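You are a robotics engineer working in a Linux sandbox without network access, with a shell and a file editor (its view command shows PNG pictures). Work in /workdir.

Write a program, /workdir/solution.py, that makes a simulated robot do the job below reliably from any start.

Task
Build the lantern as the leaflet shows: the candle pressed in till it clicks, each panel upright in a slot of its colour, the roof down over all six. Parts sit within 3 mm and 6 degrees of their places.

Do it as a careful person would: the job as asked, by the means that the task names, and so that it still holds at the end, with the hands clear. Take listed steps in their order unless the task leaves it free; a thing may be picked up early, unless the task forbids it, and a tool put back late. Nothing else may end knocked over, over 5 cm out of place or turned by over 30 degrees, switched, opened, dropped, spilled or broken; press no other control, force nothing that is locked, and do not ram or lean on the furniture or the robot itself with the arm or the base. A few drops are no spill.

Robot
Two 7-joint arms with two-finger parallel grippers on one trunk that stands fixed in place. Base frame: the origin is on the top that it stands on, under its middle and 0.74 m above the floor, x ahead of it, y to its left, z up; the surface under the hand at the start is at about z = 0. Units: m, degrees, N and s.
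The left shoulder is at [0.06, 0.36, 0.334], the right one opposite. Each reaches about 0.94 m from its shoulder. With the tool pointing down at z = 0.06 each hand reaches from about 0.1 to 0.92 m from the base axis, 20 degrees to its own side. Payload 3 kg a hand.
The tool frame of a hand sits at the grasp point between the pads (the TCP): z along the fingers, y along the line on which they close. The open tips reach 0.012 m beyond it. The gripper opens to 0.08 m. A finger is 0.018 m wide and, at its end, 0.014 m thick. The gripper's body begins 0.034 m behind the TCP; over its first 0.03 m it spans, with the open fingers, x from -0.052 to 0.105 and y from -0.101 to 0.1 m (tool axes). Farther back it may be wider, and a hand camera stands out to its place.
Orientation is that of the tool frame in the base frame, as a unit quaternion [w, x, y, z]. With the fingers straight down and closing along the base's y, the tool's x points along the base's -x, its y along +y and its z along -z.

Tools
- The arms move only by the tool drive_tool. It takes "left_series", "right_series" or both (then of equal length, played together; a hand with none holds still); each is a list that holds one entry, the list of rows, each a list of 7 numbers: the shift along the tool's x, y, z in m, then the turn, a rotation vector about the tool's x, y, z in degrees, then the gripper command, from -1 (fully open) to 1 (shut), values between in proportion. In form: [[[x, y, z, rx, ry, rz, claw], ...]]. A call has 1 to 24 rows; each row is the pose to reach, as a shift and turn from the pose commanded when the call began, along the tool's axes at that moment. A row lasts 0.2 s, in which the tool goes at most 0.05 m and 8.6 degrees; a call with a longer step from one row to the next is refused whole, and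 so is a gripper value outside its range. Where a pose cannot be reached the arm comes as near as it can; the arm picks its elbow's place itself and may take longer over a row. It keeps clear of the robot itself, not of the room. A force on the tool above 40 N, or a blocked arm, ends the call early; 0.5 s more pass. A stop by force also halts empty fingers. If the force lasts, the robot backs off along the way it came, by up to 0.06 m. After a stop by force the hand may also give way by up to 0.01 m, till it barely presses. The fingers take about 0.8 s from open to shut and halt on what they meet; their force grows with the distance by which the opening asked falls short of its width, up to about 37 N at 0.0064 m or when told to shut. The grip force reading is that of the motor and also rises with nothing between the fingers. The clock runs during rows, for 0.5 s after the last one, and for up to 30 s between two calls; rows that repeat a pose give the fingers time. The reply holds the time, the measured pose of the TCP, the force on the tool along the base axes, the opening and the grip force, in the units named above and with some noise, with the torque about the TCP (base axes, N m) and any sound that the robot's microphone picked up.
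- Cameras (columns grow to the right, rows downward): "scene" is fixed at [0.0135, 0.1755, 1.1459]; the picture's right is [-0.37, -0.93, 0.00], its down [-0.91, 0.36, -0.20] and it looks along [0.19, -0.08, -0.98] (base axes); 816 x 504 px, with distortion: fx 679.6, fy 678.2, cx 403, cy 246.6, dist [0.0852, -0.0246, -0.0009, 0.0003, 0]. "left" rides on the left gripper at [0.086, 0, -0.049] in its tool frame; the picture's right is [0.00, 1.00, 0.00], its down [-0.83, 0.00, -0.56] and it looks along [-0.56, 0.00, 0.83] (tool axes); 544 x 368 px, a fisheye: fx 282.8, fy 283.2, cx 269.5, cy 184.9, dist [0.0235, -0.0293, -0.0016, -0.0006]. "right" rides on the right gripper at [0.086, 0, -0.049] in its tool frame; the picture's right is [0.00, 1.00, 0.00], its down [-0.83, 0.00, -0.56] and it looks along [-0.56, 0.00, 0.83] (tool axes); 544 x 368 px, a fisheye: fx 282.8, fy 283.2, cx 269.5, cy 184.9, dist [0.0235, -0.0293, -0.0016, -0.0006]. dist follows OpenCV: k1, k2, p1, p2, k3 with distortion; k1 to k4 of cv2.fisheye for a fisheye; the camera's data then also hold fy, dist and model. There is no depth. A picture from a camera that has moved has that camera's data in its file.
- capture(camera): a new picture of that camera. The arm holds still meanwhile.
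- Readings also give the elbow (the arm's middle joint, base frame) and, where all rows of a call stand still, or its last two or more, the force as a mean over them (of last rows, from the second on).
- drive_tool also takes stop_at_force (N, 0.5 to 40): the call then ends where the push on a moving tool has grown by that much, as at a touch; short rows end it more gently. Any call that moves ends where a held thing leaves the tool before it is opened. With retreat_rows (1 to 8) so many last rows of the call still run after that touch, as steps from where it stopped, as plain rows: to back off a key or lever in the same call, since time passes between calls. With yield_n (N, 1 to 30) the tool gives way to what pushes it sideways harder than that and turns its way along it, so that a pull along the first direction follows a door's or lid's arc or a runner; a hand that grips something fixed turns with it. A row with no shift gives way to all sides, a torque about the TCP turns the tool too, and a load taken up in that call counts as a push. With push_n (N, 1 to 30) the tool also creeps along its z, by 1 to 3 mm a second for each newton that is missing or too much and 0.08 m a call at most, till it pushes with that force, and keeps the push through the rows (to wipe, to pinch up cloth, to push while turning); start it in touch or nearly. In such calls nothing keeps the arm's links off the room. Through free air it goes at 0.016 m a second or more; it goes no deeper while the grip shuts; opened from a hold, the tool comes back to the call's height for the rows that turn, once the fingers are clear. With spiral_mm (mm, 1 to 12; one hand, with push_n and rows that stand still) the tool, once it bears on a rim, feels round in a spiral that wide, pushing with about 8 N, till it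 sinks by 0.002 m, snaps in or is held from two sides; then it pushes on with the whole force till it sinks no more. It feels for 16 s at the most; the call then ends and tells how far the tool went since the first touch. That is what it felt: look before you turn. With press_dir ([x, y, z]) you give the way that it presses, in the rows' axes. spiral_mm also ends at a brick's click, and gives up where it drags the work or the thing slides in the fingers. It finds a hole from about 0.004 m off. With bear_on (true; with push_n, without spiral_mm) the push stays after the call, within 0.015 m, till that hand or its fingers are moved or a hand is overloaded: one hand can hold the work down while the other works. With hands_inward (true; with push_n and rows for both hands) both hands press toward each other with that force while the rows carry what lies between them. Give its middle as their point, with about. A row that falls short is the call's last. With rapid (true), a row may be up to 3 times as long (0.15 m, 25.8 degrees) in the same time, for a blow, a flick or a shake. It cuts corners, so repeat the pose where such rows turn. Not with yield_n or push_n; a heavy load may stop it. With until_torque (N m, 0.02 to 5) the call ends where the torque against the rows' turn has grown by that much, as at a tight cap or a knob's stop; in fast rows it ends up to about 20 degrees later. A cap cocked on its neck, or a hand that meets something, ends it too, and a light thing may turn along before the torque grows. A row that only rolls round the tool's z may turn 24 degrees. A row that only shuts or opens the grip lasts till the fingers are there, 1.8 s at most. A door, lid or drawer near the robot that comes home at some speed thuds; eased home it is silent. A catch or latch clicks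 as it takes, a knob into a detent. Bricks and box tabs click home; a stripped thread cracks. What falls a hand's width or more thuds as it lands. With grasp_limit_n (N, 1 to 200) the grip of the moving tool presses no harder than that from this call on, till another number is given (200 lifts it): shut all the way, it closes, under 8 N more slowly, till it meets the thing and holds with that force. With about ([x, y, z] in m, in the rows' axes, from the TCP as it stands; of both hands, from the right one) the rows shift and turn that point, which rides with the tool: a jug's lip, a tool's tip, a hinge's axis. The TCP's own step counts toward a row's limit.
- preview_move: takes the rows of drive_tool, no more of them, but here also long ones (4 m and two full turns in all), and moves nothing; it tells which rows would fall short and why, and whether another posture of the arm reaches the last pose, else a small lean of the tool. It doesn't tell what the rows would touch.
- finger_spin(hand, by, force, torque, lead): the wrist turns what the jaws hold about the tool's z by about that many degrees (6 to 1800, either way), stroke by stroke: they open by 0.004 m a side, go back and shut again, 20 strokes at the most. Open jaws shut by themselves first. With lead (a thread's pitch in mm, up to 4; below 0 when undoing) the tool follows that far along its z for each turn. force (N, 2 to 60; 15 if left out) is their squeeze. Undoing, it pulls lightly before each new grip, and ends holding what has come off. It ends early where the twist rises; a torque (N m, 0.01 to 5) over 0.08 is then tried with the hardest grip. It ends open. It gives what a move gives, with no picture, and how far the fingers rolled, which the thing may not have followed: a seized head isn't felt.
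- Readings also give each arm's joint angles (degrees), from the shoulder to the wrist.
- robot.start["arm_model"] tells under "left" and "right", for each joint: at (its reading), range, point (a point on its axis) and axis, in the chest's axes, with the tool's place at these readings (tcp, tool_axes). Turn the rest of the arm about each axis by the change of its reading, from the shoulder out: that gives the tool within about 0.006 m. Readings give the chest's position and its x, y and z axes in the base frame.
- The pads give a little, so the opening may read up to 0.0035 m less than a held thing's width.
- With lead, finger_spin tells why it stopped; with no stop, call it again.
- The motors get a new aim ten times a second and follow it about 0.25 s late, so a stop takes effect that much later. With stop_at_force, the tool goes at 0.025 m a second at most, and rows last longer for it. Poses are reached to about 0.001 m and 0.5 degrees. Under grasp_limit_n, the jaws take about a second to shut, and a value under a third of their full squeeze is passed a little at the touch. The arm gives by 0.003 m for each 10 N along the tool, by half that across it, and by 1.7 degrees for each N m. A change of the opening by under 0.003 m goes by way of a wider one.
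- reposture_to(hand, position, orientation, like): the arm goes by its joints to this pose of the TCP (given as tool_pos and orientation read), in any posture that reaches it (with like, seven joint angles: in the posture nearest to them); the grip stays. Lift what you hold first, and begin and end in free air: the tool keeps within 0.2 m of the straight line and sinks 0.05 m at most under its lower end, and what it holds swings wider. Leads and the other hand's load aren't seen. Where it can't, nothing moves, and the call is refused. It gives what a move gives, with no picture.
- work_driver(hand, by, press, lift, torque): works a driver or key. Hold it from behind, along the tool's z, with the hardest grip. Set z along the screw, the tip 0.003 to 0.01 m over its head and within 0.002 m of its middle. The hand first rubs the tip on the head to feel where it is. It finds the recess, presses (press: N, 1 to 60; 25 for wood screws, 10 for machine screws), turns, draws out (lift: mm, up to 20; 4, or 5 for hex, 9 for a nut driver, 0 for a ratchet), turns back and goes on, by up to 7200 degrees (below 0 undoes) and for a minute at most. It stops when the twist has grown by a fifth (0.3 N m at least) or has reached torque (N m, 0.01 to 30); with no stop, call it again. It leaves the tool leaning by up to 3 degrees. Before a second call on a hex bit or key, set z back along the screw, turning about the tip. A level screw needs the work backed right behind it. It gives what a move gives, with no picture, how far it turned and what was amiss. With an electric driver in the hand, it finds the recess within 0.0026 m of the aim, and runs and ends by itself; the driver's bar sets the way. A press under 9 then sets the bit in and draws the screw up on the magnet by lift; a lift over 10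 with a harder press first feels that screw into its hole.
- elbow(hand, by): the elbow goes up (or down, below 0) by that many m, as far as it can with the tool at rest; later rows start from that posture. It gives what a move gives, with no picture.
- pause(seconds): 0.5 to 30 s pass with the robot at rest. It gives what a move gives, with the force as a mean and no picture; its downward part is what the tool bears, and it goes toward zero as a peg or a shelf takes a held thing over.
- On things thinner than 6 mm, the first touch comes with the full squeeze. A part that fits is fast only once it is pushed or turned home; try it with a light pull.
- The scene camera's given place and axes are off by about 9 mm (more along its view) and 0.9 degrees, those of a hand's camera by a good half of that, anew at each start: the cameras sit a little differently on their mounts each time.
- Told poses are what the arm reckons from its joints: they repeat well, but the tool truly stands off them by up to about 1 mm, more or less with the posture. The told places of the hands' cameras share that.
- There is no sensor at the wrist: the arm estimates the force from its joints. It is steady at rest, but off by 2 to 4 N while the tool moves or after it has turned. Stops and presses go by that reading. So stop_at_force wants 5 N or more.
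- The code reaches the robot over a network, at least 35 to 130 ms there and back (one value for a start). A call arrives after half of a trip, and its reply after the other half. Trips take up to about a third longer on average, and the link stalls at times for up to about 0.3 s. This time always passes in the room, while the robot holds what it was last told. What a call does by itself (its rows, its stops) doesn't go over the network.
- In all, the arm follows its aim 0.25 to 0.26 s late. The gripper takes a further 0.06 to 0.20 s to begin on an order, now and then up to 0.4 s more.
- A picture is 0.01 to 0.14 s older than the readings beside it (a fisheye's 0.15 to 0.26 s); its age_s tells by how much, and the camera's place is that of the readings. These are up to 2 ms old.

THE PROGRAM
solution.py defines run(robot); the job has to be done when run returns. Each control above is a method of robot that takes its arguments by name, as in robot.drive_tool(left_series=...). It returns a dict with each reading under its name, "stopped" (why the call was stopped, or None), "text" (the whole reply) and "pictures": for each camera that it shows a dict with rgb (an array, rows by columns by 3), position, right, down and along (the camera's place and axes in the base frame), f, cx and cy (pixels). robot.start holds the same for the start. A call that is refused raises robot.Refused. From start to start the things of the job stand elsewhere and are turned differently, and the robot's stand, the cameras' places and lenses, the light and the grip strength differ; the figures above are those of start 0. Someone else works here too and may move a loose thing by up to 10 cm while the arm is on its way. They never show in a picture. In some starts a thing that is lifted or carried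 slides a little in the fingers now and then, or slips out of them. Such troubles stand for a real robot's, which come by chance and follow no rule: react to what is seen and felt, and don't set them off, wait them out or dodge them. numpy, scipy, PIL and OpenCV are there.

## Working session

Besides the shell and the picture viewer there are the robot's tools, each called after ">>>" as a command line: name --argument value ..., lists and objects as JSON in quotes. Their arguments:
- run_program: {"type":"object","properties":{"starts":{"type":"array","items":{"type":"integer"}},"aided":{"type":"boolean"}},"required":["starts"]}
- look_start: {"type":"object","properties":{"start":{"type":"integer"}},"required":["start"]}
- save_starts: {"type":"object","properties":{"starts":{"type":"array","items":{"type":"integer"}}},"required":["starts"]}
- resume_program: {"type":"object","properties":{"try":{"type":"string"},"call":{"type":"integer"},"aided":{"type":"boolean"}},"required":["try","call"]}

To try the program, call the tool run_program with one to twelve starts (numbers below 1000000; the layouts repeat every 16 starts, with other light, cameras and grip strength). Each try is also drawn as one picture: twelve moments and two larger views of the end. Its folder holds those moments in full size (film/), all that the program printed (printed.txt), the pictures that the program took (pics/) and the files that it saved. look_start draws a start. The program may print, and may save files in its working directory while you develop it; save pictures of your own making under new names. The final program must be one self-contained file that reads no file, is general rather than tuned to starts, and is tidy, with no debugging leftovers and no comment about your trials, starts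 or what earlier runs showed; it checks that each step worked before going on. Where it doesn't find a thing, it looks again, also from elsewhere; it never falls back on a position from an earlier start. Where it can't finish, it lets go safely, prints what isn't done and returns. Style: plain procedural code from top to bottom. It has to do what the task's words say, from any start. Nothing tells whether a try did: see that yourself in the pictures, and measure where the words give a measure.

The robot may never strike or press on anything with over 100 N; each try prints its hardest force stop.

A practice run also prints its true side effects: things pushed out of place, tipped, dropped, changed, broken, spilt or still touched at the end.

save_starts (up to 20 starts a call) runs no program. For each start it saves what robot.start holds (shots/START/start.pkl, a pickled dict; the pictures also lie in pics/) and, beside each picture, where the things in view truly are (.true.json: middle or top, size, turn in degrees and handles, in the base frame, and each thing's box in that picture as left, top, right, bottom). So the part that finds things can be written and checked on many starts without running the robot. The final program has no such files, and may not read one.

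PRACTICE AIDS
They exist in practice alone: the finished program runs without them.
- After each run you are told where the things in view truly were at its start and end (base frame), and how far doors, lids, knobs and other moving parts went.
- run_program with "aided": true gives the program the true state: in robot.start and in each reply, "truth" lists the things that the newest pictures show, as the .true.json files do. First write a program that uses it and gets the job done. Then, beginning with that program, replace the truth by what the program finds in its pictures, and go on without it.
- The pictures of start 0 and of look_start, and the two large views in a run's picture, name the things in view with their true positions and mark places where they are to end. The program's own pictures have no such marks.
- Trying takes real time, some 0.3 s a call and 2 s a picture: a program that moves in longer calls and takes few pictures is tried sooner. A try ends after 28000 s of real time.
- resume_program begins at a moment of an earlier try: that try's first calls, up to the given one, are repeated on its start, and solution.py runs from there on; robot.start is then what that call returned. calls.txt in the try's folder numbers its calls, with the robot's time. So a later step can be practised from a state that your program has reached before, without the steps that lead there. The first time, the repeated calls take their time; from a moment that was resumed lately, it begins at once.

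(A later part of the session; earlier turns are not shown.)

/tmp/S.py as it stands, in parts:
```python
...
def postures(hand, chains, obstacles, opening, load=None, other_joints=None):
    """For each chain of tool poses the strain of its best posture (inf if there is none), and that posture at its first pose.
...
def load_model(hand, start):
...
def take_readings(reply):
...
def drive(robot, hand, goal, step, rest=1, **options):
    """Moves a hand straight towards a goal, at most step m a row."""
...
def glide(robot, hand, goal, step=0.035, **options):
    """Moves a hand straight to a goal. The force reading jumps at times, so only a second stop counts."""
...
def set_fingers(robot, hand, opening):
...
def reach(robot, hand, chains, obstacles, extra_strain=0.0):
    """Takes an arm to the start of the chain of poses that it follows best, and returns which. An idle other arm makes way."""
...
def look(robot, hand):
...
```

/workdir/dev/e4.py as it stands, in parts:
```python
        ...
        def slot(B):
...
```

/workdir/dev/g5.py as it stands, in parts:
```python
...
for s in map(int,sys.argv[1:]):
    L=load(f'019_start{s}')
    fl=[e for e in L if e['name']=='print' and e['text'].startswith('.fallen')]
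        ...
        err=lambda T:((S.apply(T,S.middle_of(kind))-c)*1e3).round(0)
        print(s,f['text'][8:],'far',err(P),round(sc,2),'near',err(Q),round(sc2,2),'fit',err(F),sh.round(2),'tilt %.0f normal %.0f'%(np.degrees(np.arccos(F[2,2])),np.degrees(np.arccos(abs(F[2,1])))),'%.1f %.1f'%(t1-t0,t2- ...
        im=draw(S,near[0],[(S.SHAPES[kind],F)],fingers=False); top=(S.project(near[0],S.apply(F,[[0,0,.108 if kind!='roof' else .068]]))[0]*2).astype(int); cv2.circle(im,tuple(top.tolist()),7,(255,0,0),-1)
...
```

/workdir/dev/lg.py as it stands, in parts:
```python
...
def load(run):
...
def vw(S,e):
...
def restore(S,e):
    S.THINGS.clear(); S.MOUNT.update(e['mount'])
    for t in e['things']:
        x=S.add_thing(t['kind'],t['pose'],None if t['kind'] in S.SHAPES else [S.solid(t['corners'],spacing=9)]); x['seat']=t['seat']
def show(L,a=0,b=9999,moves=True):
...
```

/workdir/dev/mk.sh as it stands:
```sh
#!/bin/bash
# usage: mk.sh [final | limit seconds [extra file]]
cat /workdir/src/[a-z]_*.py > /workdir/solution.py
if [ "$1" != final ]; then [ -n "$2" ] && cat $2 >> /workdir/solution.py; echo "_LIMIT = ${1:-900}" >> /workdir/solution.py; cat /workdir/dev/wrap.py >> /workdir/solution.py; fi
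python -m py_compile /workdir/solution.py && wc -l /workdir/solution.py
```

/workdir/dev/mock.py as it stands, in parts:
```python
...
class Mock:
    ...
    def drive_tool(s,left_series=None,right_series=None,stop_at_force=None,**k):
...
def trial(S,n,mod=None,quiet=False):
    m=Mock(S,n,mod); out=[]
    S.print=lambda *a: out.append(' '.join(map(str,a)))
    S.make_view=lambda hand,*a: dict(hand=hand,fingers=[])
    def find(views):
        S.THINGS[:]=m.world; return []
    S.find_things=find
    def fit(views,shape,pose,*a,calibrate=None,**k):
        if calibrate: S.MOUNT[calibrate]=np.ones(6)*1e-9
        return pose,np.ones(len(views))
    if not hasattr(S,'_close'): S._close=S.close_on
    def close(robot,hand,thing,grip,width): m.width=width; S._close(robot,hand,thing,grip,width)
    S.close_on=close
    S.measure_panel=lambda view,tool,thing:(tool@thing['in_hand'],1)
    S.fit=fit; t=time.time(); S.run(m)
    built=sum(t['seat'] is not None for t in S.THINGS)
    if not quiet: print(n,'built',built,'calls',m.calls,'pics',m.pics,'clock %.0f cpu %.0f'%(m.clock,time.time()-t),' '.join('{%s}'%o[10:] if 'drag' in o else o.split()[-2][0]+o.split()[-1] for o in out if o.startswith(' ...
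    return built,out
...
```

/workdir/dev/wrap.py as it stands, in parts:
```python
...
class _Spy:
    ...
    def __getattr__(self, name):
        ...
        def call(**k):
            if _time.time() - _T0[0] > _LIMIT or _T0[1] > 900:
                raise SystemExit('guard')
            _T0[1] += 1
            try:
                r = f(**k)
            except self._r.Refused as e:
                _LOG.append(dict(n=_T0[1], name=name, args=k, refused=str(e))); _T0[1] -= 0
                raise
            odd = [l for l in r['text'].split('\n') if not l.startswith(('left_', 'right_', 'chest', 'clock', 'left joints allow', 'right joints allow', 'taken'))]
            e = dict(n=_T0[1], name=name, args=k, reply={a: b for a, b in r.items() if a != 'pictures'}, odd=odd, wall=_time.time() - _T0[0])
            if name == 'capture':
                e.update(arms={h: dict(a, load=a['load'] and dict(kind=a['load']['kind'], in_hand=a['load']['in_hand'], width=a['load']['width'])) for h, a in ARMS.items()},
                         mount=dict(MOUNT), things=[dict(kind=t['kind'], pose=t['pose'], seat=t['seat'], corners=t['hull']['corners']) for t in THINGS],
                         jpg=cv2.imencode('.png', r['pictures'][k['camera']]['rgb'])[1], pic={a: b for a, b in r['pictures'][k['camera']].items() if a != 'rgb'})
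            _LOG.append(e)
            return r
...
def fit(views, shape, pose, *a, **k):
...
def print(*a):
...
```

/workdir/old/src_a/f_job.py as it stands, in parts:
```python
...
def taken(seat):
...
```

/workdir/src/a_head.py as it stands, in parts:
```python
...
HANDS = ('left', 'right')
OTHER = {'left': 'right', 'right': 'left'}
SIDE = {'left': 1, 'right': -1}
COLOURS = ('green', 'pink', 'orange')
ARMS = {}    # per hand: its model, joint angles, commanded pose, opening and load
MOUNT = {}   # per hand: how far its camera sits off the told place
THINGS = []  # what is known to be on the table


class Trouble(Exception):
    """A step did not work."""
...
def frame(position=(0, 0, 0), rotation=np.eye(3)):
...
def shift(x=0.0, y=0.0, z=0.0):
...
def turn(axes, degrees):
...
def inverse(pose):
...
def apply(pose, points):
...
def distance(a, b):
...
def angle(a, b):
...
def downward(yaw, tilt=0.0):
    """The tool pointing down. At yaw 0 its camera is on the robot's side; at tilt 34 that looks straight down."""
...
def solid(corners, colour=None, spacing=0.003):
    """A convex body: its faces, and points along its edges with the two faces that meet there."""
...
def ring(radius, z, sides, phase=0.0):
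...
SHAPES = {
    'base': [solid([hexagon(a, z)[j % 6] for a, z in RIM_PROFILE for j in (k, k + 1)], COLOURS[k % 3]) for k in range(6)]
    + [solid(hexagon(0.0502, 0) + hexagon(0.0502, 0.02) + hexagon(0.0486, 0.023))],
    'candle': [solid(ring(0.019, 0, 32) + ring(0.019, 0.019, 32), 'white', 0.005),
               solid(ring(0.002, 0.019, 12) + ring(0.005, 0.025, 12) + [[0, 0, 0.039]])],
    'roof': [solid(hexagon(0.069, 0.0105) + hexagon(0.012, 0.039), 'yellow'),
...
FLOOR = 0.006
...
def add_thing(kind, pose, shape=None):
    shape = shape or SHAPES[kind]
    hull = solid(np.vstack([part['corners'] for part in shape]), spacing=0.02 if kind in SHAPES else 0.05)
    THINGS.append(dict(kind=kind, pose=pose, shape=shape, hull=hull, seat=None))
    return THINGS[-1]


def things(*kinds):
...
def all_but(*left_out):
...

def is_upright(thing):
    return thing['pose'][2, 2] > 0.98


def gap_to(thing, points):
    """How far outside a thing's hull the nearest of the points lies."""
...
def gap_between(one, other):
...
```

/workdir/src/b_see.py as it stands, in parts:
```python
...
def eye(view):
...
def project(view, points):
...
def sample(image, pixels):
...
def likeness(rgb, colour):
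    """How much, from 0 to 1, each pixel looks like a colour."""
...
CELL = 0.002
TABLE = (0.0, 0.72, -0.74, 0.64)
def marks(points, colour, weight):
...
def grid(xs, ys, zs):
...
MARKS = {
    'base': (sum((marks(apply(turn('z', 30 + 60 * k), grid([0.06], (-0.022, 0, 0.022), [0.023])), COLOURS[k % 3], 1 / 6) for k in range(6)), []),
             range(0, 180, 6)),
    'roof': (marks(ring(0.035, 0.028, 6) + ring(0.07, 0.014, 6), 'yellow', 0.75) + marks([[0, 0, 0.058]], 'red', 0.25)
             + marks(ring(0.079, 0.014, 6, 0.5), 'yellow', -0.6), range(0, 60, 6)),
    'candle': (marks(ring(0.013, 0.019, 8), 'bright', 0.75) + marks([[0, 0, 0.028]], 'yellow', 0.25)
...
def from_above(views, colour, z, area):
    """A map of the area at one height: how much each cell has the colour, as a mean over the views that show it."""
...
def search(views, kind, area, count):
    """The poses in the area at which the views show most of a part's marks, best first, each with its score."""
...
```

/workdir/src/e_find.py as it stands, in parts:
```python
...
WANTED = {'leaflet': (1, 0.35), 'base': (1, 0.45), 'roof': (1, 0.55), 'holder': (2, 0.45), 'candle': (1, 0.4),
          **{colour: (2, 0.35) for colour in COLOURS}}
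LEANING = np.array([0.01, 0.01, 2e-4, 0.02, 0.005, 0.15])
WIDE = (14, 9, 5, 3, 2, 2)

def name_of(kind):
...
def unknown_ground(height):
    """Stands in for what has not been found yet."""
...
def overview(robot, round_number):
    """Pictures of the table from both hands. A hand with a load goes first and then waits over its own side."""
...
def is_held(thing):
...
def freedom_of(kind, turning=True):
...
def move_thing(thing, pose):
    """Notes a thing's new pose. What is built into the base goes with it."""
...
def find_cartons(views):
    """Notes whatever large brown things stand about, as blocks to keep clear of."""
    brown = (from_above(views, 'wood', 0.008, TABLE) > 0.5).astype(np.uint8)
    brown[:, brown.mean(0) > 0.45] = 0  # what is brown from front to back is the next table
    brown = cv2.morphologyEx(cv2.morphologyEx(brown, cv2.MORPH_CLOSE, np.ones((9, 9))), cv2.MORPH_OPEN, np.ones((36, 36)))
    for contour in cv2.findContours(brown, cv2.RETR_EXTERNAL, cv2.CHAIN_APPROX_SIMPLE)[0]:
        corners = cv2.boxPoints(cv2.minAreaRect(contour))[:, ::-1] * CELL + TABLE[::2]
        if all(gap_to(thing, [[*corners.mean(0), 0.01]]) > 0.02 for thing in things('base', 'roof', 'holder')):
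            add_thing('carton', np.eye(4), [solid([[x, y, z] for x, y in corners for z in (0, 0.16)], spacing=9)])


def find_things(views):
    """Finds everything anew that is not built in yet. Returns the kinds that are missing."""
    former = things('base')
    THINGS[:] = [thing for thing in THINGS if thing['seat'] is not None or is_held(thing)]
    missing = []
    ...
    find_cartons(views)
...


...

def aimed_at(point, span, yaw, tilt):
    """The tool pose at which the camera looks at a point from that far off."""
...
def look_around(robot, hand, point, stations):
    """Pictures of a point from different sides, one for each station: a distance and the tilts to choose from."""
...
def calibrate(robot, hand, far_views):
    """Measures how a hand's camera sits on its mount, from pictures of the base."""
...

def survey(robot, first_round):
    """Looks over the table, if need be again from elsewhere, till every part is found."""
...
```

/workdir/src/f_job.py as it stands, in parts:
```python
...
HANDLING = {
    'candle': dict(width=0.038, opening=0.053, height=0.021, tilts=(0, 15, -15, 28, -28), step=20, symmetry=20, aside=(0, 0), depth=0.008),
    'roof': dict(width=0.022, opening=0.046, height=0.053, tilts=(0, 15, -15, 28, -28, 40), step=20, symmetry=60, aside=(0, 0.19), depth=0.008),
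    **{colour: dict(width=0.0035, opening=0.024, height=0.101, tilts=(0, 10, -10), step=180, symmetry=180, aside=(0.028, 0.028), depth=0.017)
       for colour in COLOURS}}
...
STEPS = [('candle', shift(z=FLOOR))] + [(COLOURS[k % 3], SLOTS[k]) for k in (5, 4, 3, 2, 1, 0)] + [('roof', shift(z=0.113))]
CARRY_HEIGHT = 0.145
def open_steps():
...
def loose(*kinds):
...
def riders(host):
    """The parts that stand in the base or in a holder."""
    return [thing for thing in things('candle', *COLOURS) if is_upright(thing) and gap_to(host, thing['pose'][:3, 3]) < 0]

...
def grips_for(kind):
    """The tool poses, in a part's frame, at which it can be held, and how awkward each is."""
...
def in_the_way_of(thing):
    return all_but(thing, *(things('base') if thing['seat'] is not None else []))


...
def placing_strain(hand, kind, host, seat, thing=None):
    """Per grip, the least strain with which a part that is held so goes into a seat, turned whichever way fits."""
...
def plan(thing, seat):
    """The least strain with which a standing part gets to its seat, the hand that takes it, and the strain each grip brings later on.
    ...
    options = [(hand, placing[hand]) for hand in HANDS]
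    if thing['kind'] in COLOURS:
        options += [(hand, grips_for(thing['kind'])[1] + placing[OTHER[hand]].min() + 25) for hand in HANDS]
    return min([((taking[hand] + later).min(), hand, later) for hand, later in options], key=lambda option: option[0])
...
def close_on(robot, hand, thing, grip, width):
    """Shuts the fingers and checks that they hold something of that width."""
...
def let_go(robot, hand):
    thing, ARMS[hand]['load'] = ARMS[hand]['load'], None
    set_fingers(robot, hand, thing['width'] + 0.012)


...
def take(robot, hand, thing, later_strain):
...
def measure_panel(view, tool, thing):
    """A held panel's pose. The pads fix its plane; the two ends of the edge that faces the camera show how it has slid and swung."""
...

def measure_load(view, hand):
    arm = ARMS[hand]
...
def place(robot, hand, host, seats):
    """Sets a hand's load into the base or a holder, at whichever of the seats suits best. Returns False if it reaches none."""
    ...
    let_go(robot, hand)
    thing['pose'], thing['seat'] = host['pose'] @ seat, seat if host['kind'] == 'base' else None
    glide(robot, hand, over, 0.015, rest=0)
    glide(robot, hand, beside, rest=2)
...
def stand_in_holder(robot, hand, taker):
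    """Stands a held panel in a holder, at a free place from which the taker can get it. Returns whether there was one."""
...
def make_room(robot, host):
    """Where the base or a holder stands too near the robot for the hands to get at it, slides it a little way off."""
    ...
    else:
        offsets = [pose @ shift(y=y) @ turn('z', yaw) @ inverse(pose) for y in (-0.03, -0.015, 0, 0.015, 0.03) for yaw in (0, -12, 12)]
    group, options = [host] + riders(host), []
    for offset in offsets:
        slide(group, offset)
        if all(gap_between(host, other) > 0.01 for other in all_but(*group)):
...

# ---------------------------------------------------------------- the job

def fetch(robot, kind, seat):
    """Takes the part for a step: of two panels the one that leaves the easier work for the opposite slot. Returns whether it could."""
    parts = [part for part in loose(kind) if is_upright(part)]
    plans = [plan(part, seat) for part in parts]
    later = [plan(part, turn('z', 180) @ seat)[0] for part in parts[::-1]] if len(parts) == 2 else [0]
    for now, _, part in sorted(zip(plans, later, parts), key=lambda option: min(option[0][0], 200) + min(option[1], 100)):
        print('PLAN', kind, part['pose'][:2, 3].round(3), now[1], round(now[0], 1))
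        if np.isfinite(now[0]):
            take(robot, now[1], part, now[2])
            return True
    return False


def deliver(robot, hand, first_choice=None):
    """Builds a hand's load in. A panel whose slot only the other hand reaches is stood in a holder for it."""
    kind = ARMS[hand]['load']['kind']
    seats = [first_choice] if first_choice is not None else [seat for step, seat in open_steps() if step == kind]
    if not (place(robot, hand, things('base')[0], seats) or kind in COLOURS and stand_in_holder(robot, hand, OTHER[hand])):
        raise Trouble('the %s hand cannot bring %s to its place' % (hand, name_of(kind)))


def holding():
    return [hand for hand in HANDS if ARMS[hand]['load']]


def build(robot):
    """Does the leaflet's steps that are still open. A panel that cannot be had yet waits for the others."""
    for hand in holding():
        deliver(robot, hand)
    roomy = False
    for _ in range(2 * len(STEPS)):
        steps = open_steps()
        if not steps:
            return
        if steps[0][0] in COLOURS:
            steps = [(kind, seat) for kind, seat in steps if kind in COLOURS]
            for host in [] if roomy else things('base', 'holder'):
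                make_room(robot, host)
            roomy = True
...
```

```bash
cd /workdir; cp -r src old/src_b; python - <<'E'
def sub(f,a,b):
    s=open('src/'+f).read(); assert s.count(a)==1,(f,a,s.count(a)); open('src/'+f,'w').write(s.replace(a,b))
sub('a_head.py',"hull=hull, seat=None))","hull=hull, seat=None, fallen=False))")
sub('a_head.py',"""def is_upright(thing):
    return thing['pose'][2, 2] > 0.98
""","""def corners_of(shape):
    return np.vstack([part['corners'] for part in shape])


def middle_of(kind):
    return (corners_of(SHAPES[kind]).min(0) + corners_of(SHAPES[kind]).max(0)) / 2
""")
sub('a_head.py',"solid(np.vstack([part['corners'] for part in shape]), spacing","solid(corners_of(shape), spacing")
sub('a_head.py',"""THINGS = []  # what is known to be on the table
""","""THINGS = []  # what is known to be on the table
HOMES = []   # where the holders stood at first
""")
open('src/b_see.py','a').write('''

# Marks that tell a panel's pose however it lies: its frame, its lamp and the shoulders of its arch, but not its window nor what is around.
PRINTED = {colour: marks(grid((-0.024, 0.024), [0], np.linspace(0.006, 0.109, 6)) + grid((-0.011, 0.011), [0], (0.007, 0.094, 0.108))
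                         + [[0, 0, 0.028]], colour, 1)
           + marks(grid((-0.014, 0.014), [0], (0.021, 0.045, 0.075)) + [[0, 0, 0.086]], colour, -0.6)
           + marks(grid((-0.034, 0.034), [0], (0.015, 0.058, 0.1)) + grid((-0.015, 0.015), [0], (-0.007, 0.122)), colour, -0.6)
           for colour in COLOURS}
WORK_AREA = (0.03, 0.56, -0.62, 0.56)


def without_known(view, colour):
    """A view in which the leaflet, and what is known to have the colour, are blacked out."""
    image = view['image'].copy()
    for thing in THINGS:
        for part in thing['shape']:
            if part['colour'] == colour or thing['kind'] == 'leaflet':
                border = cv2.convexHull(project(view, apply(thing['pose'], part['edges'][:, 0])).astype(np.int32))
                cv2.polylines(cv2.fillConvexPoly(image, border, 0), [border], True, 0, 3)
    return dict(view, image=image)


def search_near(views, kind, point):
    """The pose near a point, turned any way, at which the views show most of a part's marks, and its score."""
    points, middle = PRINTED.get(kind) or MARKS[kind][0], middle_of(kind)
    places, colours, weights = (np.array([mark[k] for mark in points]) for k in (slice(3), 3, 4))
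    likes = [(view, colours == colour, likeness(view['image'], colour)) for view in views for colour in set(colours)]
    random = np.random.default_rng(0)
    turns, centres = Rotation.random(20000, random), random.normal(point, 0.02, (20000, 3))
    for scale in np.geomspace(1, 0.12, 12):
        rotations = turns.as_matrix()
        centres[:, 2] = np.maximum(centres[:, 2], (rotations[:, 2] @ (middle - corners_of(SHAPES[kind])).T).max(1))
        world = (places - middle) @ rotations.transpose(0, 2, 1) + centres[:, None]
        lenient = np.where(weights < 0, 1 - 0.8 * scale, 1) * weights
        scores = sum(sample(cv2.GaussianBlur(like, (0, 0), 0.5 + 2 * scale), project(view, world[:, which])) @ lenient[which]
                     for view, which, like in likes)
        parents = np.tile(np.argsort(-scores)[:300], 10)
        pose = frame(centres[parents[0]], rotations[parents[0]]) @ frame(-middle)
        flips = Rotation.from_rotvec(np.outer(random.random(3000) < 0.15, [np.pi, 0, 0]))
        turns = Rotation.from_rotvec(random.normal(0, 0.25 * scale, (3000, 3))) * turns[parents] * flips
        centres = random.normal(centres[parents], 0.008 * scale)
    return pose, scores.max() / len(views)


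def search_fallen(views, kind):
    """The best pose for a part, and its score, around the places that show most of its colour with nothing known to account for it."""
    colour, heights = MARKS[kind][0][0][3], (0.008, 0.028, 0.058, 0.1, 0.135)
    views = [without_known(view, colour) for view in views]
    maps = np.array([cv2.GaussianBlur(from_above(views, colour, z, WORK_AREA), (0, 0), 10) for z in heights])
    found = []
    for _ in range(3):
        k, i, j = np.unravel_index(maps.argmax(), maps.shape)
        found.append(search_near(views, kind, [WORK_AREA[0] + i * CELL, WORK_AREA[2] + j * CELL, heights[k]]))
        maps[:, max(i - 35, 0):i + 36, max(j - 35, 0):j + 36] = 0
    return max(found, key=lambda option: option[1])
''')
sub('e_find.py',"""WIDE = (""","""SLIDING = np.array([0.01, 0.01, 1e-5, 1e-5, 1e-5, 1e-5])
FREE = np.array([0.01, 0.01, 0.01, 0.1, 0.1, 0.1])
WIDE = (""")
sub('e_find.py',"""        if all(gap_to(thing, [[*corners.mean(0), 0.01]]) > 0.02 for thing in things('base', 'roof', 'holder')):
            add_thing('carton', np.eye(4), [solid([[x, y, z] for x, y in corners for z in (0, 0.16)], spacing=9)])
""","""        block = add_thing('carton', np.eye(4), [solid([[x, y, z] for x, y in corners for z in (0, 0.16)], spacing=9)])
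        if any(gap_to(block, thing['pose'][:3, 3] + [0, 0, 0.05]) < 0.01 for thing in things('base', 'roof', 'holder', *COLOURS)):
            THINGS.pop()
""")
s=open('src/e_find.py').read()
a=s.index("def find_things(views):"); b=s.index("def aimed_at(")
s=s[:a]+'''def missing_kinds():
    return [kind for kind, (count, _) in WANTED.items() for _ in range(count - len(things(kind)))]


def find_things(views):
    """Finds everything anew that stands upright and is not built in yet."""
    former = things('base')
    THINGS[:] = [thing for thing in THINGS if thing['seat'] is not None or is_held(thing)]
    for kind, (count, least) in WANTED.items():
        for pose, score in search(views, kind, TABLE, 8):
            in_the_way = things('leaflet', kind) if kind in COLOURS + ('candle',) else things('leaflet', 'base', kind)
            clear = all(gap_to(thing, apply(pose, grid((-0.01, 0.01), [0], [0.012]))) > 0.015 for thing in in_the_way)
            if score > least and clear and len(things(kind)) < count and pose[0, 3] > 0.03:
                if kind == 'base' and former and angle(pose, former[0]['pose']) > 90:
                    pose = pose @ turn('z', 180)
                move_thing(add_thing(kind, pose), pose @ shift(z=FLOOR * (kind in COLOURS)))
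    find_cartons(views)


def occluders(*left_out):
    return all_but(*left_out, *things('carton'))


def refine(views):
    """Fits the loose things to the pictures. A part that does not fit as if it stood upright is struck out."""
    for thing in things('base', 'roof', 'candle', 'holder', *COLOURS):
        if thing['seat'] is None and not is_held(thing):
            pose, shares = fit(views, thing['shape'], thing['pose'], occluders(thing), freedom_of(thing['kind']))
            move_thing(thing, pose)
            if np.sort(shares)[-2] < {'base': 0, 'holder': 0.2, 'roof': 0.8}.get(thing['kind'], 0.45):
                THINGS[:] = all_but(thing)


'''+s[b:]
a=s.index("def survey(robot, first_round):")
s=s[:a]+'''def examine(robot, thing):
    """Measures a fallen part's pose, in pictures from three sides. It is struck out if they do not show it."""
    kind, middle = thing['kind'], apply(thing['pose'], middle_of(thing['kind']))
    hand = min(HANDS, key=lambda hand: bool(ARMS[hand]['load']) - SIDE[hand] * middle[1])
    views = look_around(robot, hand, middle, [(0.24, (0, 15, 30, -15))] * 3)
    THINGS[:] = all_but(thing)
    pose, score = search_fallen(views, kind)
    thing['pose'], shares = fit(views, thing['shape'], pose, occluders(), FREE, reaches=(6, 4, 3, 2, 2))
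    print('PLAN examine', kind, apply(thing['pose'], middle_of(kind)).round(3), thing['pose'][2, :3].round(2), round(score, 2), shares.round(2))
    if score > 0.4 and shares.max() > 0.5:
        THINGS.append(thing)


def survey(robot, first_round):
    """Looks over the table, and again from elsewhere if a part is missing. What does not stand upright is then looked at closely."""
    views = []
    for round_number in (first_round, first_round + 1):
        ground = unknown_ground(0.27)
        try:
            views += overview(robot, round_number)
        finally:
            THINGS[:] = all_but(ground)
        find_things(views)
        if not missing_kinds():
            break
    if not (things('base') and things('leaflet')):
        raise Trouble('the base or the leaflet is not to be seen')
    for hand in HANDS[::-1]:
        if not MOUNT[hand].any():
            calibrate(robot, hand, views)
    refine(views)
    HOMES[:] = HOMES or [holder['pose'] for holder in things('holder')]
    for kind in missing_kinds():
        if kind != 'holder':
            pose, score = search_fallen(views, kind)
            print('PLAN fallen', kind, apply(pose, middle_of(kind)).round(3), round(score, 2))
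            if score > 0.1:
                add_thing(kind, pose)['fallen'] = True
                examine(robot, THINGS[-1])


def locate(view, thing, with_panels=False):
    """Measures a thing's pose from close by, if need be helped by the panels that stand in it. It must be about where it was last seen."""
    panels = [panel for panel in things(*COLOURS) if with_panels and panel['seat'] is not None]
    shape = thing['shape'] + [solid(apply(panel['seat'], panel['shape'][0]['corners']), panel['kind']) for panel in panels]
    freedom = SLIDING if thing['fallen'] else freedom_of(thing['kind'], turning=thing['kind'] not in COLOURS)
    pivot = frame(thing['pose'][:3, 3]) if thing['fallen'] else None
    pose, (share,) = fit([view], shape, thing['pose'], occluders(thing, *panels), freedom, pivot, WIDE)
    if share < 0.35:
        raise Trouble('%s is not where it was' % name_of(thing['kind']))
    move_thing(thing, pose)
'''
open('src/e_find.py','w').write(s)

sub('f_job.py',"if is_upright(thing) and gap_to","if not thing['fallen'] and gap_to")
sub('f_job.py',"""    return all_but(thing, *(things('base') if thing['seat'] is not None else []))
""","""    return all_but(thing, *[base for base in things('base') if thing['kind'] == 'candle' and distance(base['pose'], thing['pose']) < 0.035])
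""")
sub('f_job.py',"""    thing, ARMS[hand]['load'] = ARMS[hand]['load'], None
    set_fingers(robot, hand, thing['width'] + 0.012)
""","""    ARMS[hand]['load'] = None
    set_fingers(robot, hand, ARMS[hand]['opening'] + 0.0125)
""")
sub('f_job.py',"""    if thing['kind'] in COLOURS:
        pose, share = measure_panel(""","""    if thing['kind'] in COLOURS and not held_sideways(thing):
        pose, share = measure_panel(""")
sub('f_job.py',"""def measure_load(view, hand):""","""def held_sideways(thing):
    return abs(thing['in_hand'][2, 2]) < 0.5


def measure_load(view, hand):""")
sub('f_job.py',"""    thing['pose'], thing['seat'] = host['pose'] @ seat, seat if host['kind'] == 'base' else None
""","""    thing.update(pose=host['pose'] @ seat, seat=seat if host['kind'] == 'base' else None, fallen=False)
""")
sub('f_job.py',"""for yaw in (0, -12, 12)]
""","""for yaw in (0, -12, 12)]
        offsets = [offset for offset in offsets if any(distance(offset @ pose, home) < 0.035 and abs((offset @ pose)[:, 0] @ home[:, 1]) < 0.25
                                                       for home in HOMES)]
""")
s=open('src/f_job.py').read()
a=s.index("\n# ---------------------------------------------------------------- the job")
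open('src/f_job.py','w').write(s[:a])
open('src/g_rescue.py','w').write('''
# ---------------------------------------------------------------- picking up what has fallen

def sideways_grips(side, out):
    """Grips on a panel's lower half from two opposite sides, with the camera towards its foot. They leave its top edge to the other hand."""
    return [turn('z', side + back) @ shift(out, 0, z) @ turn('y', 90) @ downward(180) for back in (0, 180) for z in (0.045, 0.03, 0.015)]


def rescue_way(tool):
    return [shift(z=CARRY_HEIGHT) @ tool, shift(z=0.015) @ tool @ shift(z=-0.035), tool @ shift(z=-0.02), tool]


def rescue_options(thing, pose, placing):
    """How a hand can take a part that lies at this pose, the easiest way first: the strain, the hand, the grip, the width and the opening."""
    kind, options = thing['kind'], []
    for hand in HANDS:
        families = [(grips_for(kind)[0], HANDLING[kind]['width'], HANDLING[kind]['opening'], placing[hand])]
        if kind in COLOURS:
            later = np.full(6, placing[OTHER[hand]].min() + 3)
            families += [(sideways_grips(0, 0.013), 0.0035, 0.024, later), (sideways_grips(90, 0.0105), 0.054, 0.064, later)]
        for grips, width, opening, later in families:
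            tips = grid((-0.01, 0.01), (-opening / 2 - 0.014, opening / 2 + 0.014), [0.012])
            usable = [k for k, grip in enumerate(grips) if (pose @ grip)[2, 2] < -0.5 and apply(pose @ grip, tips)[:, 2].min() > -0.0025]
            if usable:
                strain = postures(hand, [rescue_way(pose @ grips[k]) for k in usable], in_the_way_of(thing), opening)[0] + later[usable]
                options += [(cost, hand, grips[k], width, opening) for cost, k in zip(strain, usable) if np.isfinite(cost)]
    return sorted(options, key=lambda option: option[0])


def feel_down(robot, hand, goal):
    """Moves a hand slowly towards a goal till it touches something."""
    for _ in range(2):
        if distance(ARMS[hand]['pose'], goal) > 0.003:
            drive(robot, hand, goal, 0.004, stop_at_force=6)


def pick_up(robot, thing, hand, grip, width, opening):
    way = lambda: rescue_way(thing['pose'] @ grip)
    set_fingers(robot, hand, opening)
    reach(robot, hand, [way()], in_the_way_of(thing))
    glide(robot, hand, way()[1], rest=2, stop_at_force=15)
    locate(look(robot, hand), thing)
    high, beside, near, at = way()
    glide(robot, hand, near, stop_at_force=10)
    feel_down(robot, hand, at @ shift(z=0.002))
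    close_on(robot, hand, thing, grip @ shift(z=(inverse(at) @ ARMS[hand]['pose'])[2, 3]), width)
    glide(robot, hand, beside, 0.008, rest=0)
    glide(robot, hand, high, 0.02)


def hand_over(robot, giver):
    """Passes a panel that is held sideways to the other hand, which takes it by its top edge."""
    taker, thing = OTHER[giver], ARMS[giver]['load']
    handling, (grips, awkwardness) = HANDLING[thing['kind']], grips_for(thing['kind'])
    later = np.minimum(best_placing(taker, thing), 25 + awkwardness)
    ways = lambda tool: [[tool @ thing['in_hand'] @ grip @ shift(z=-back) for back in (0.07, 0.02, 0)] for grip in grips]
    set_fingers(robot, taker, handling['opening'])
    tools = [shift(0.36, 0.04 * SIDE[giver], 0.34) @ downward(-SIDE[giver] * yaw, -tilt) for yaw in range(30, 151, 30) for tilt in (20, 40, 60)]
    giving, joints = postures(giver, [[tool] for tool in tools], all_but(thing), ARMS[giver]['opening'], thing)
    taking = [(postures(taker, ways(tool), all_but(thing), handling['opening'], other_joints=posture)[0] + later).min()
              for tool, posture in zip(tools, joints)]
    reach(robot, giver, [[tool] for tool in tools], all_but(thing), np.minimum(taking, 100))
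    measure_load(look(robot, giver), giver)
    chosen = reach(robot, taker, ways(ARMS[giver]['pose']), all_but(thing), later)
    glide(robot, taker, ways(ARMS[giver]['pose'])[chosen][-1], 0.005, stop_at_force=8)
    close_on(robot, taker, thing, grips[chosen], handling['width'])
    let_go(robot, giver)
    glide(robot, giver, ARMS[giver]['pose'] @ shift(z=-0.06), 0.015)


def laid_flat(pose):
    """The pose that a panel takes when it sinks flat on the table."""
    x, y, _ = apply(pose, [0, 0, 0.0575])
    return shift(x, y, 0.00175) @ turn('ZYZ', (np.degrees(np.arctan2(pose[1, 2], pose[0, 2])), 90, 90)) @ shift(z=-0.0575)


def slides_freely(thing, offset):
    """Whether a lying panel can be drawn that far without running into anything, and then lies clear."""
    room = lambda pose: np.array([gap_between(dict(thing, pose=pose), other) for other in all_but(thing)])
    flat = laid_flat(thing['pose'])
    return (room(frame(offset) @ flat) > 0.004).all() and all(
        (room(frame(step) @ pose) > np.minimum(room(pose), 0.004) - 0.003).all()
        for pose in (thing['pose'], flat) for step in np.linspace(0, offset, 7)[1:])


def draw_clear(robot, thing, placing):
    """Presses on a lying panel's middle and draws it to a place where it can be taken. Returns whether there was a way."""
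    flat, middle, options = laid_flat(thing['pose']), apply(thing['pose'], middle_of(thing['kind'])), []
    tools = [frame(middle) @ downward(yaw, tilt) @ shift(z=-0.022) for tilt in (0, 20, -20) for yaw in range(0, 360, 30)]
    ways = lambda offset: [[shift(z=0.14) @ tool, tool, frame(offset / 2) @ tool, frame(offset) @ tool] for tool in tools]
    leaning = np.repeat([0, 2, 2], 12)
    for radius in (0.025, 0.05, 0.08, 0.11, 0.14, 0.18, 0.22):
        for offset in np.array(ring(radius, 0, 24)):
            if slides_freely(thing, offset):
                options += [(option[0] + 60 * radius, offset) for option in rescue_options(thing, frame(offset) @ flat, placing)[:1]]
        if len(options) > 6:
            break
    for _, offset in sorted(options, key=lambda option: option[0]):
        strains = {hand: (postures(hand, ways(offset), all_but(thing), 0)[0] + leaning).min() for hand in HANDS}
        hand = min(HANDS, key=strains.get)
        print('PLAN draw', thing['kind'], offset.round(3), hand, round(strains[hand], 1))
        if np.isfinite(strains[hand]):
            set_fingers(robot, hand, 0)
            tool = tools[reach(robot, hand, ways(offset), all_but(thing), leaning)]
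            glide(robot, hand, tool, stop_at_force=10)
            feel_down(robot, hand, shift(z=-0.02) @ tool)
            start = ARMS[hand]['pose']
            drive(robot, hand, frame(offset) @ start, 0.005, push_n=7, press_dir=(-start[2, :3]).tolist())
            drive(robot, hand, shift(z=0.15) @ ARMS[hand]['pose'], 0.03)
            thing['pose'] = frame(offset) @ flat
            return True
    return False


def best_placing(hand, thing):
    """Per grip, the least strain with which a hand brings a part to one of its open places."""
    return np.min([placing_strain(hand, kind, things('base')[0], seat, thing) for kind, seat in open_steps() if kind == thing['kind']], 0)


def rescue(robot, thing):
    """Picks up a fallen part. A panel that no hand can take where it lies is drawn clear first. Returns whether the part is held."""
    placing = {hand: best_placing(hand, thing) for hand in HANDS}
    if thing['kind'] in COLOURS:
        placing = {hand: np.minimum(placing[hand], placing[OTHER[hand]].min() + 25) for hand in HANDS}
    for draws_left in (2, 1, 0):
        for option in rescue_options(thing, thing['pose'], placing)[:1]:
            print('PLAN pick', thing['kind'], round(option[0], 1), option[1], option[2][:3, 3].round(3), option[3])
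            pick_up(robot, thing, *option[1:])
            return True
        if not (draws_left and thing['kind'] in COLOURS and abs(thing['pose'][2, 1]) > 0.6 and draw_clear(robot, thing, placing)):
            return False
        examine(robot, thing)
        if missing_kinds().count(thing['kind']):
            raise Trouble('%s is lost from sight' % name_of(thing['kind']))

''')
open('src/h_run.py','w').write('''
# ---------------------------------------------------------------- the job

def fetch(robot, kind, seat):
    """Takes the part for a step: of two panels the one that leaves the easier work for the opposite slot. Returns whether it could."""
    parts = [part for part in loose(kind) if not part['fallen']]
    plans = [plan(part, seat) for part in parts]
    later = [plan(part, turn('z', 180) @ seat)[0] for part in parts[::-1]] if len(parts) == 2 else [0]
    for now, _, part in sorted(zip(plans, later, parts), key=lambda option: min(option[0][0], 200) + min(option[1], 100)):
        print('PLAN', kind, part['pose'][:2, 3].round(3), now[1], round(now[0], 1))
        if np.isfinite(now[0]):
            take(robot, now[1], part, now[2])
            return True
    return False


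def holding():
    return [hand for hand in HANDS if ARMS[hand]['load']]


def deliver(robot, seat=None):
    """Builds in the part that is held, at the given seat or any open one. A panel that only the other hand can place is stood in a holder."""
    if held_sideways(ARMS[holding()[0]]['load']):
        hand_over(robot, holding()[0])
    hand = holding()[0]
    kind = ARMS[hand]['load']['kind']
    seats = [seat] if seat is not None else [seat for step, seat in open_steps() if step == kind]
    if not (place(robot, hand, things('base')[0], seats) or kind in COLOURS and stand_in_holder(robot, hand, OTHER[hand])):
        raise Trouble('the %s hand cannot bring %s to its place' % (hand, name_of(kind)))


def do_one(robot, steps):
    """Does one of the steps, that of a fallen part first."""
    for part in loose(*[kind for kind, _ in steps]):
        if part['fallen'] and rescue(robot, part):
            return deliver(robot)
    for kind, seat in steps:
        if fetch(robot, kind, seat):
            return deliver(robot, seat)
    raise Trouble('neither hand can get %s' % name_of(steps[0][0]))


def build(robot):
    """Does the leaflet's steps that are still open. A panel that cannot be had yet waits for the others."""
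    if holding():
        deliver(robot)
    if open_steps()[:1] and open_steps()[0][0] == 'candle':
        do_one(robot, open_steps()[:1])
    for host in things('base', 'holder'):
        make_room(robot, host)
    for _ in range(2 * len(STEPS)):
        if open_steps():
            do_one(robot, [(kind, seat) for kind, seat in open_steps() if kind in COLOURS] or open_steps())


def inspect(robot):
    """Looks at the finished lantern from two sides and checks that the roof is down and straight."""
    base, roof = things('base')[0], things('roof')[0]
    hand = min(HANDS, key=lambda hand: distance(ARMS[hand]['pose'], base['pose']))
    views = look_around(robot, hand, apply(base['pose'], [0, 0, 0.08]), [(0.27, (-15, 0)), (0.27, (-15, 0))])
    move_thing(base, fit(views, base['shape'], base['pose'], occluders(base))[0])
    pose, shares = fit(views, roof['shape'], roof['pose'], occluders(roof), FREE)
    print('PLACED roof', (inverse(roof['pose']) @ pose)[:3, 3].round(4), round(angle(pose, roof['pose']), 1), shares.round(2))
    if shares.max() < 0.4 or distance(pose, roof['pose']) > 0.003 or angle(pose, roof['pose']) > 4:
        roof.update(pose=pose, seat=None)
        raise Trouble('the roof does not sit right')


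def put_down(robot, hand):
    """Lets go of a part that cannot be built in: into a holder if it is a panel, else low over a free spot of the table."""
    arm, thing = ARMS[hand], ARMS[hand]['load']
    try:
        if thing['kind'] in COLOURS and not held_sideways(thing) and stand_in_holder(robot, hand, hand):
            return
        low = -apply(downward(0) @ thing['in_hand'], corners_of(thing['shape']))[:, 2].min()
        spots = [spot for spot in grid(np.arange(0.15, 0.45, 0.05), np.arange(-0.5, 0.5, 0.05), [0.01])
                 if all(gap_to(other, spot) > 0.09 for other in all_but(thing))]
        if spots:
            reach(robot, hand, [[shift(x, y, low + z) @ downward(0) for z in (CARRY_HEIGHT, 0.02)] for x, y, _ in spots], all_but(thing))
    except Trouble as trouble:
        print(trouble)
    if arm['load']:
        feel_down(robot, hand, shift(z=-apply(thing['pose'], corners_of(thing['shape']))[:, 2].min()) @ arm['pose'])
        let_go(robot, hand)


def rise(robot):
    for hand, arm in ARMS.items():
        if arm['pose'][2, 3] < 0.25:
            drive(robot, hand, shift(z=0.3 - arm['pose'][2, 3]) @ arm['pose'], 0.04)


def run(robot):
    THINGS.clear()
    HOMES.clear()
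    for hand in HANDS:
        ARMS[hand] = dict(model=load_model(hand, robot.start), claw=-1.0, load=None, shunned=[])
        MOUNT[hand] = np.zeros(6)
    take_readings(robot.start)
    for attempt in range(6):
        try:
            rise(robot)
            survey(robot, attempt)
            build(robot)
            if not open_steps():
                inspect(robot)
                break
        except Trouble as trouble:
            print(trouble)
    try:
        for hand in holding():
            rise(robot)
            put_down(robot, hand)
        rise(robot)
    except Trouble as trouble:
        print(trouble)
    if open_steps():
        print('Not done: %s.' % ', '.join(name_of(kind) for kind, _ in open_steps()))
''')
E
cd dev; sed -i "s/things=\[dict(kind=t\['kind'\], pose=t\['pose'\], seat=t\['seat'\],/things=[dict(kind=t['kind'], pose=t['pose'], seat=t['seat'], fallen=t['fallen'],/" wrap.py; sed -i "s/x\['seat'\]=t\['seat'\]/x['seat']=t['seat']; x['fallen']=t.get('fallen',False)/" lg.py; ./mk.sh 3000; tail -5 ../src/f_job.py; head -3 ../src/g_rescue.py
```

```text
1509 /workdir/solution.py
        if hardship < now.sum() - 2:
            print('PLAN drag', host['kind'], now.round(1), ((offset @ pose)[:2, 3] - pose[:2, 3]).round(3), round(yaw_of(offset)), round(hardship, 1))
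            if drag(robot, host, offset):
                return


# ---------------------------------------------------------------- picking up what has fallen
```

```bash
cd /workdir/dev; cat > g6.py <<'E'
# fallen poses of run 019, measured with the program's own finder
from lg import *
S=build(); out=[]
for s in (2,3,6,11,12,13):
    L=load(f'019_start{s}')
    fl=[e for e in L if e['name']=='print' and e['text'].startswith('.fallen')]; caps=[e for e in L if e['name']=='capture']
    for f in fl:
        kind=f['text'].split()[1]; kind='roof' if kind=='lantern' else kind
        c=np.array(eval(f['text'][f['text'].index('['):f['text'].index(']')+1]))
        near=[e for e in caps if e['n']>f['n']][:3]; restore(S,near[0]); views=[vw(S,e) for e in near]
        P,sc=S.search_fallen(views,kind); F,sh=S.fit(views,S.SHAPES[kind],P,S.occluders(),S.FREE,reaches=(6,4,3,2,2))
        e=S.apply(F,S.middle_of(kind))-c; print(s,kind,(e*1e3).round(),round(sc,2),sh.round(2))
        if np.linalg.norm(e)<.01: out.append((s,kind,F))
pickle.dump(out,open('fallen.pkl','wb'))
E
OMP_NUM_THREADS=1 python g6.py; cat > mock2.py <<'E'
from mock import *
cases=pickle.load(open('fallen.pkl','rb')); late=sys.argv[1]=='late'
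for i in map(int,sys.argv[2:]):
    s,kind,F=cases[i]; S=build()
    def mod(S):
        t=min(S.things(kind),key=lambda t:S.distance(t['pose'],F)); t.update(pose=F.copy(),fallen=True)
    S.examine=lambda *a:None
    if late:
        r=S.rescue; S.rescue=lambda robot,t:(len(S.open_steps())<=2) and r(robot,t)
    t0=time.time(); built,out=trial(S,s,mod,quiet=True)
    print(i,s,kind,'normal %.0f'%np.degrees(np.arccos(abs(F[2,1]))),'built',built,'cpu %.0f'%(time.time()-t0),[o.replace('PLAN ','') for o in out if not o.startswith(('.','PLAC')) and not o[5:].startswith(('candle','roof','drag')+S.COLOURS)][:6],flush=True)
E
export OMP_NUM_THREADS=1; (timeout 500 python mock2.py early 0 1 2 3 4 5 6 7 8 > /tmp/m1.txt 2>&1 & timeout 500 python mock2.py early 9 10 11 12 13 14 15 16 17 > /tmp/m2.txt 2>&1; wait); cat /tmp/m1.txt /tmp/m2.txt | cut -c1-420
```

```text
2 orange [ 1.  1. -2.] 0.77 [0.76 0.85 0.46]
2 pink [0. 1. 1.] 0.98 [0.64 0.97 0.97]
3 pink [ 0. -0.  1.] 0.65 [0.72 0.77 0.5 ]
3 orange [-1.  1.  0.] 0.6 [0.77 0.82 0.52]
3 green [ 0. -1.  0.] 0.9 [0.99 0.66 1.  ]
3 roof [-0. -1.  7.] 1.0 [1.   0.81 0.99]
6 pink [-0. -0.  0.] 0.88 [1.   0.87 0.72]
6 orange [-0. -2.  1.] 0.76 [1.   0.69 0.88]
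11 orange [-1.  1.  0.] 0.67 [0.72 0.45 0.41]
11 green [-0.  1.  0.] 0.99 [0.87 0.97 0.99]
11 pink [-1.  0.  0.] 0.88 [0.75 0.63 0.96]
11 roof [ 0. -0.  6.] 1.0 [0.97 0.77 0.83]
12 pink [ 1. -1.  0.] 0.72 [0.71 0.67 0.7 ]
12 green [ 1.  0. -1.] 0.99 [0.96 0.88 0.96]
12 orange [-0. -0.  0.] 0.98 [0.75 0.75 0.91]
13 pink [-34.  67.  -4.] 0.99 [0.73 1.   0.69]
13 orange [ 0. -1.  2.] 0.67 [0.49 0.45 0.57]
13 green [ 0. -0.  2.] 0.82 [0.97 0.85 1.  ]
13 pink [-1.  0.  0.] 0.98 [0.94 0.64 0.89]
0 2 orange normal 82 built 5 cpu 34 ['neither hand can get the orange panel', 'neither hand can get the orange panel', 'neither hand can get the orange panel', 'neither hand can get the orange panel', 'neither hand can get the orange panel', 'neither hand can get the orange panel']
1 2 pink normal 11 built 8 cpu 31 ['draw pink [ 0.006 -0.024  0.   ] right 0.7', 'pick pink 6.1 right [0.   0.01 0.03] 0.054']
2 3 pink normal 90 built 8 cpu 29 ['pick pink 4.6 right [-0.013  0.     0.015] 0.0035']
3 3 orange normal 90 built 8 cpu 27 ['pick orange 4.5 left [0.013 0.    0.045] 0.0035']
4 3 green normal 9 built 8 cpu 44 ['draw green [-0.028 -0.106  0.   ] left inf', 'draw green [-0.036 -0.135  0.   ] left inf', 'draw green [-0.047 -0.174  0.   ] left inf', 'draw green [0.   0.18 0.  ] left inf', 'draw green [0.   0.22 0.  ] left inf', 'draw green [-0.028 -0.106  0.   ] left inf']
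5 3 roof normal 84 built 8 cpu 25 ['pick roof 2.8 left [0.    0.    0.054] 0.022']
6 6 pink normal 6 built 6 cpu 30 ['neither hand can get the pink panel', 'neither hand can get the pink panel', 'neither hand can get the pink panel', 'neither hand can get the pink panel', 'neither hand can get the pink panel', 'neither hand can get the pink panel']
7 6 orange normal 5 built 8 cpu 43 ['draw orange [-0.048  0.013  0.   ] left inf', 'draw orange [-0.05  0.    0.  ] right 7.5', 'pick orange 5.9 right [0.    0.01  0.045] 0.054']
8 11 orange normal 27 built 8 cpu 36 ['draw orange [-0.036  0.135  0.   ] left inf', 'draw orange [-0.047  0.174  0.   ] left inf', 'draw orange [0.   0.14 0.  ] right 6.6', 'pick orange 9.4 left [0.    0.01  0.045] 0.054']
9 11 green normal 0 built 8 cpu 28 ['pick green 5.6 right [-0.   -0.01  0.03] 0.054']
10 11 pink normal 28 built 6 cpu 28 ['draw pink [-0.   -0.18  0.  ] left inf', 'neither hand can get the pink panel', 'neither hand can get the pink panel', 'neither hand can get the pink panel', 'neither hand can get the pink panel', 'neither hand can get the pink panel']
11 11 roof normal 88 built 8 cpu 24 ['pick roof 0.9 left [0.    0.    0.053] 0.022']
12 12 pink normal 0 built 8 cpu 26 ['draw pink [ 0.077 -0.021  0.   ] left 2.0', 'pick pink 6.4 right [0.    0.01  0.045] 0.054']
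13 12 green normal 5 built 8 cpu 30 ['draw green [ 0.04  -0.069  0.   ] left inf', 'draw green [-0.04   0.069  0.   ] left inf', 'draw green [ 0.055 -0.095  0.   ] left inf', 'draw green [ 0.11  -0.191  0.   ] left inf', 'draw green [-0.057  0.213  0.   ] left inf', 'draw green [-0.04   0.069  0.   ] right 4.1']
14 12 orange normal 2 built 8 cpu 27 ['draw orange [-0.099  0.099  0.   ] left 7.8', 'pick orange 4.9 right [0.    0.01  0.045] 0.054']
15 13 orange normal 8 built 8 cpu 26 ['draw orange [0.028 0.106 0.   ] left inf', 'draw orange [0.021 0.077 0.   ] right 2.8', 'pick orange 6.9 right [0.    0.01  0.045] 0.054']
16 13 green normal 17 built 8 cpu 28 ['draw green [0.   0.14 0.  ] right 1.0', 'pick green 4.5 right [0.    0.01  0.045] 0.054']
17 13 pink normal 16 built 8 cpu 32 ['draw pink [-0.013 -0.022  0.   ] left 0.2', 'pick pink 5.2 left [0.    0.01  0.045] 0.054']
```

```bash
cd /workdir/dev; cat > x6.py <<'E'

_take = take
_DROP = {}
def take(robot, hand, thing, later_strain):
    _take(robot, hand, thing, later_strain)
    if not _DROP:
        rng = np.random.default_rng(int(abs(MOUNT['left'][0]) * 1e9))
        _DROP.update(rng=rng, left=int(rng.integers(_DROP_RANGE[0], _DROP_RANGE[1] + 1)) + 1)
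    _DROP['left'] -= 1
    if _DROP['left'] == 0:
        rng, arm = _DROP['rng'], ARMS[hand]
        t = rng.uniform(0, 0.8)
        d = t * (things('base')[0]['pose'][:2, 3] - arm['pose'][:2, 3]); d *= min(1, 0.17 / (np.linalg.norm(d) + 1e-9))
        goal = shift(*d, 0.02 * t) @ arm['pose'] @ turn('y', rng.uniform(-8, 8)) @ turn('x', rng.uniform(-8, 8)) @ turn('z', t * rng.uniform(-40, 40))
        rel = inverse(arm['pose']) @ goal
        whole = np.r_[rel[:3, 3], Rotation.from_matrix(rel[:3, :3]).as_rotvec(degrees=True)]
        claw = 1 - (thing['width'] + 0.006) / 0.04
        rows = [[*(whole * k / 8).tolist(), 1 if k < 6 else claw] for k in range(1, 9)] + [[*whole.tolist(), claw]] * 3
        take_readings(robot.drive_tool(**{hand + '_series': [rows]}))
        print('forced drop', thing['kind'], round(t, 2), arm['pose'][:3, 3].round(3))
        drive(robot, hand, arm['pose'], 1, rest=0)
        drive(robot, hand, arm['pose'], 1, rest=2)
_DROP_RANGE = (1, 6)
E
./mk.sh 3000 x6.py
```

```text
1532 /workdir/solution.py
```

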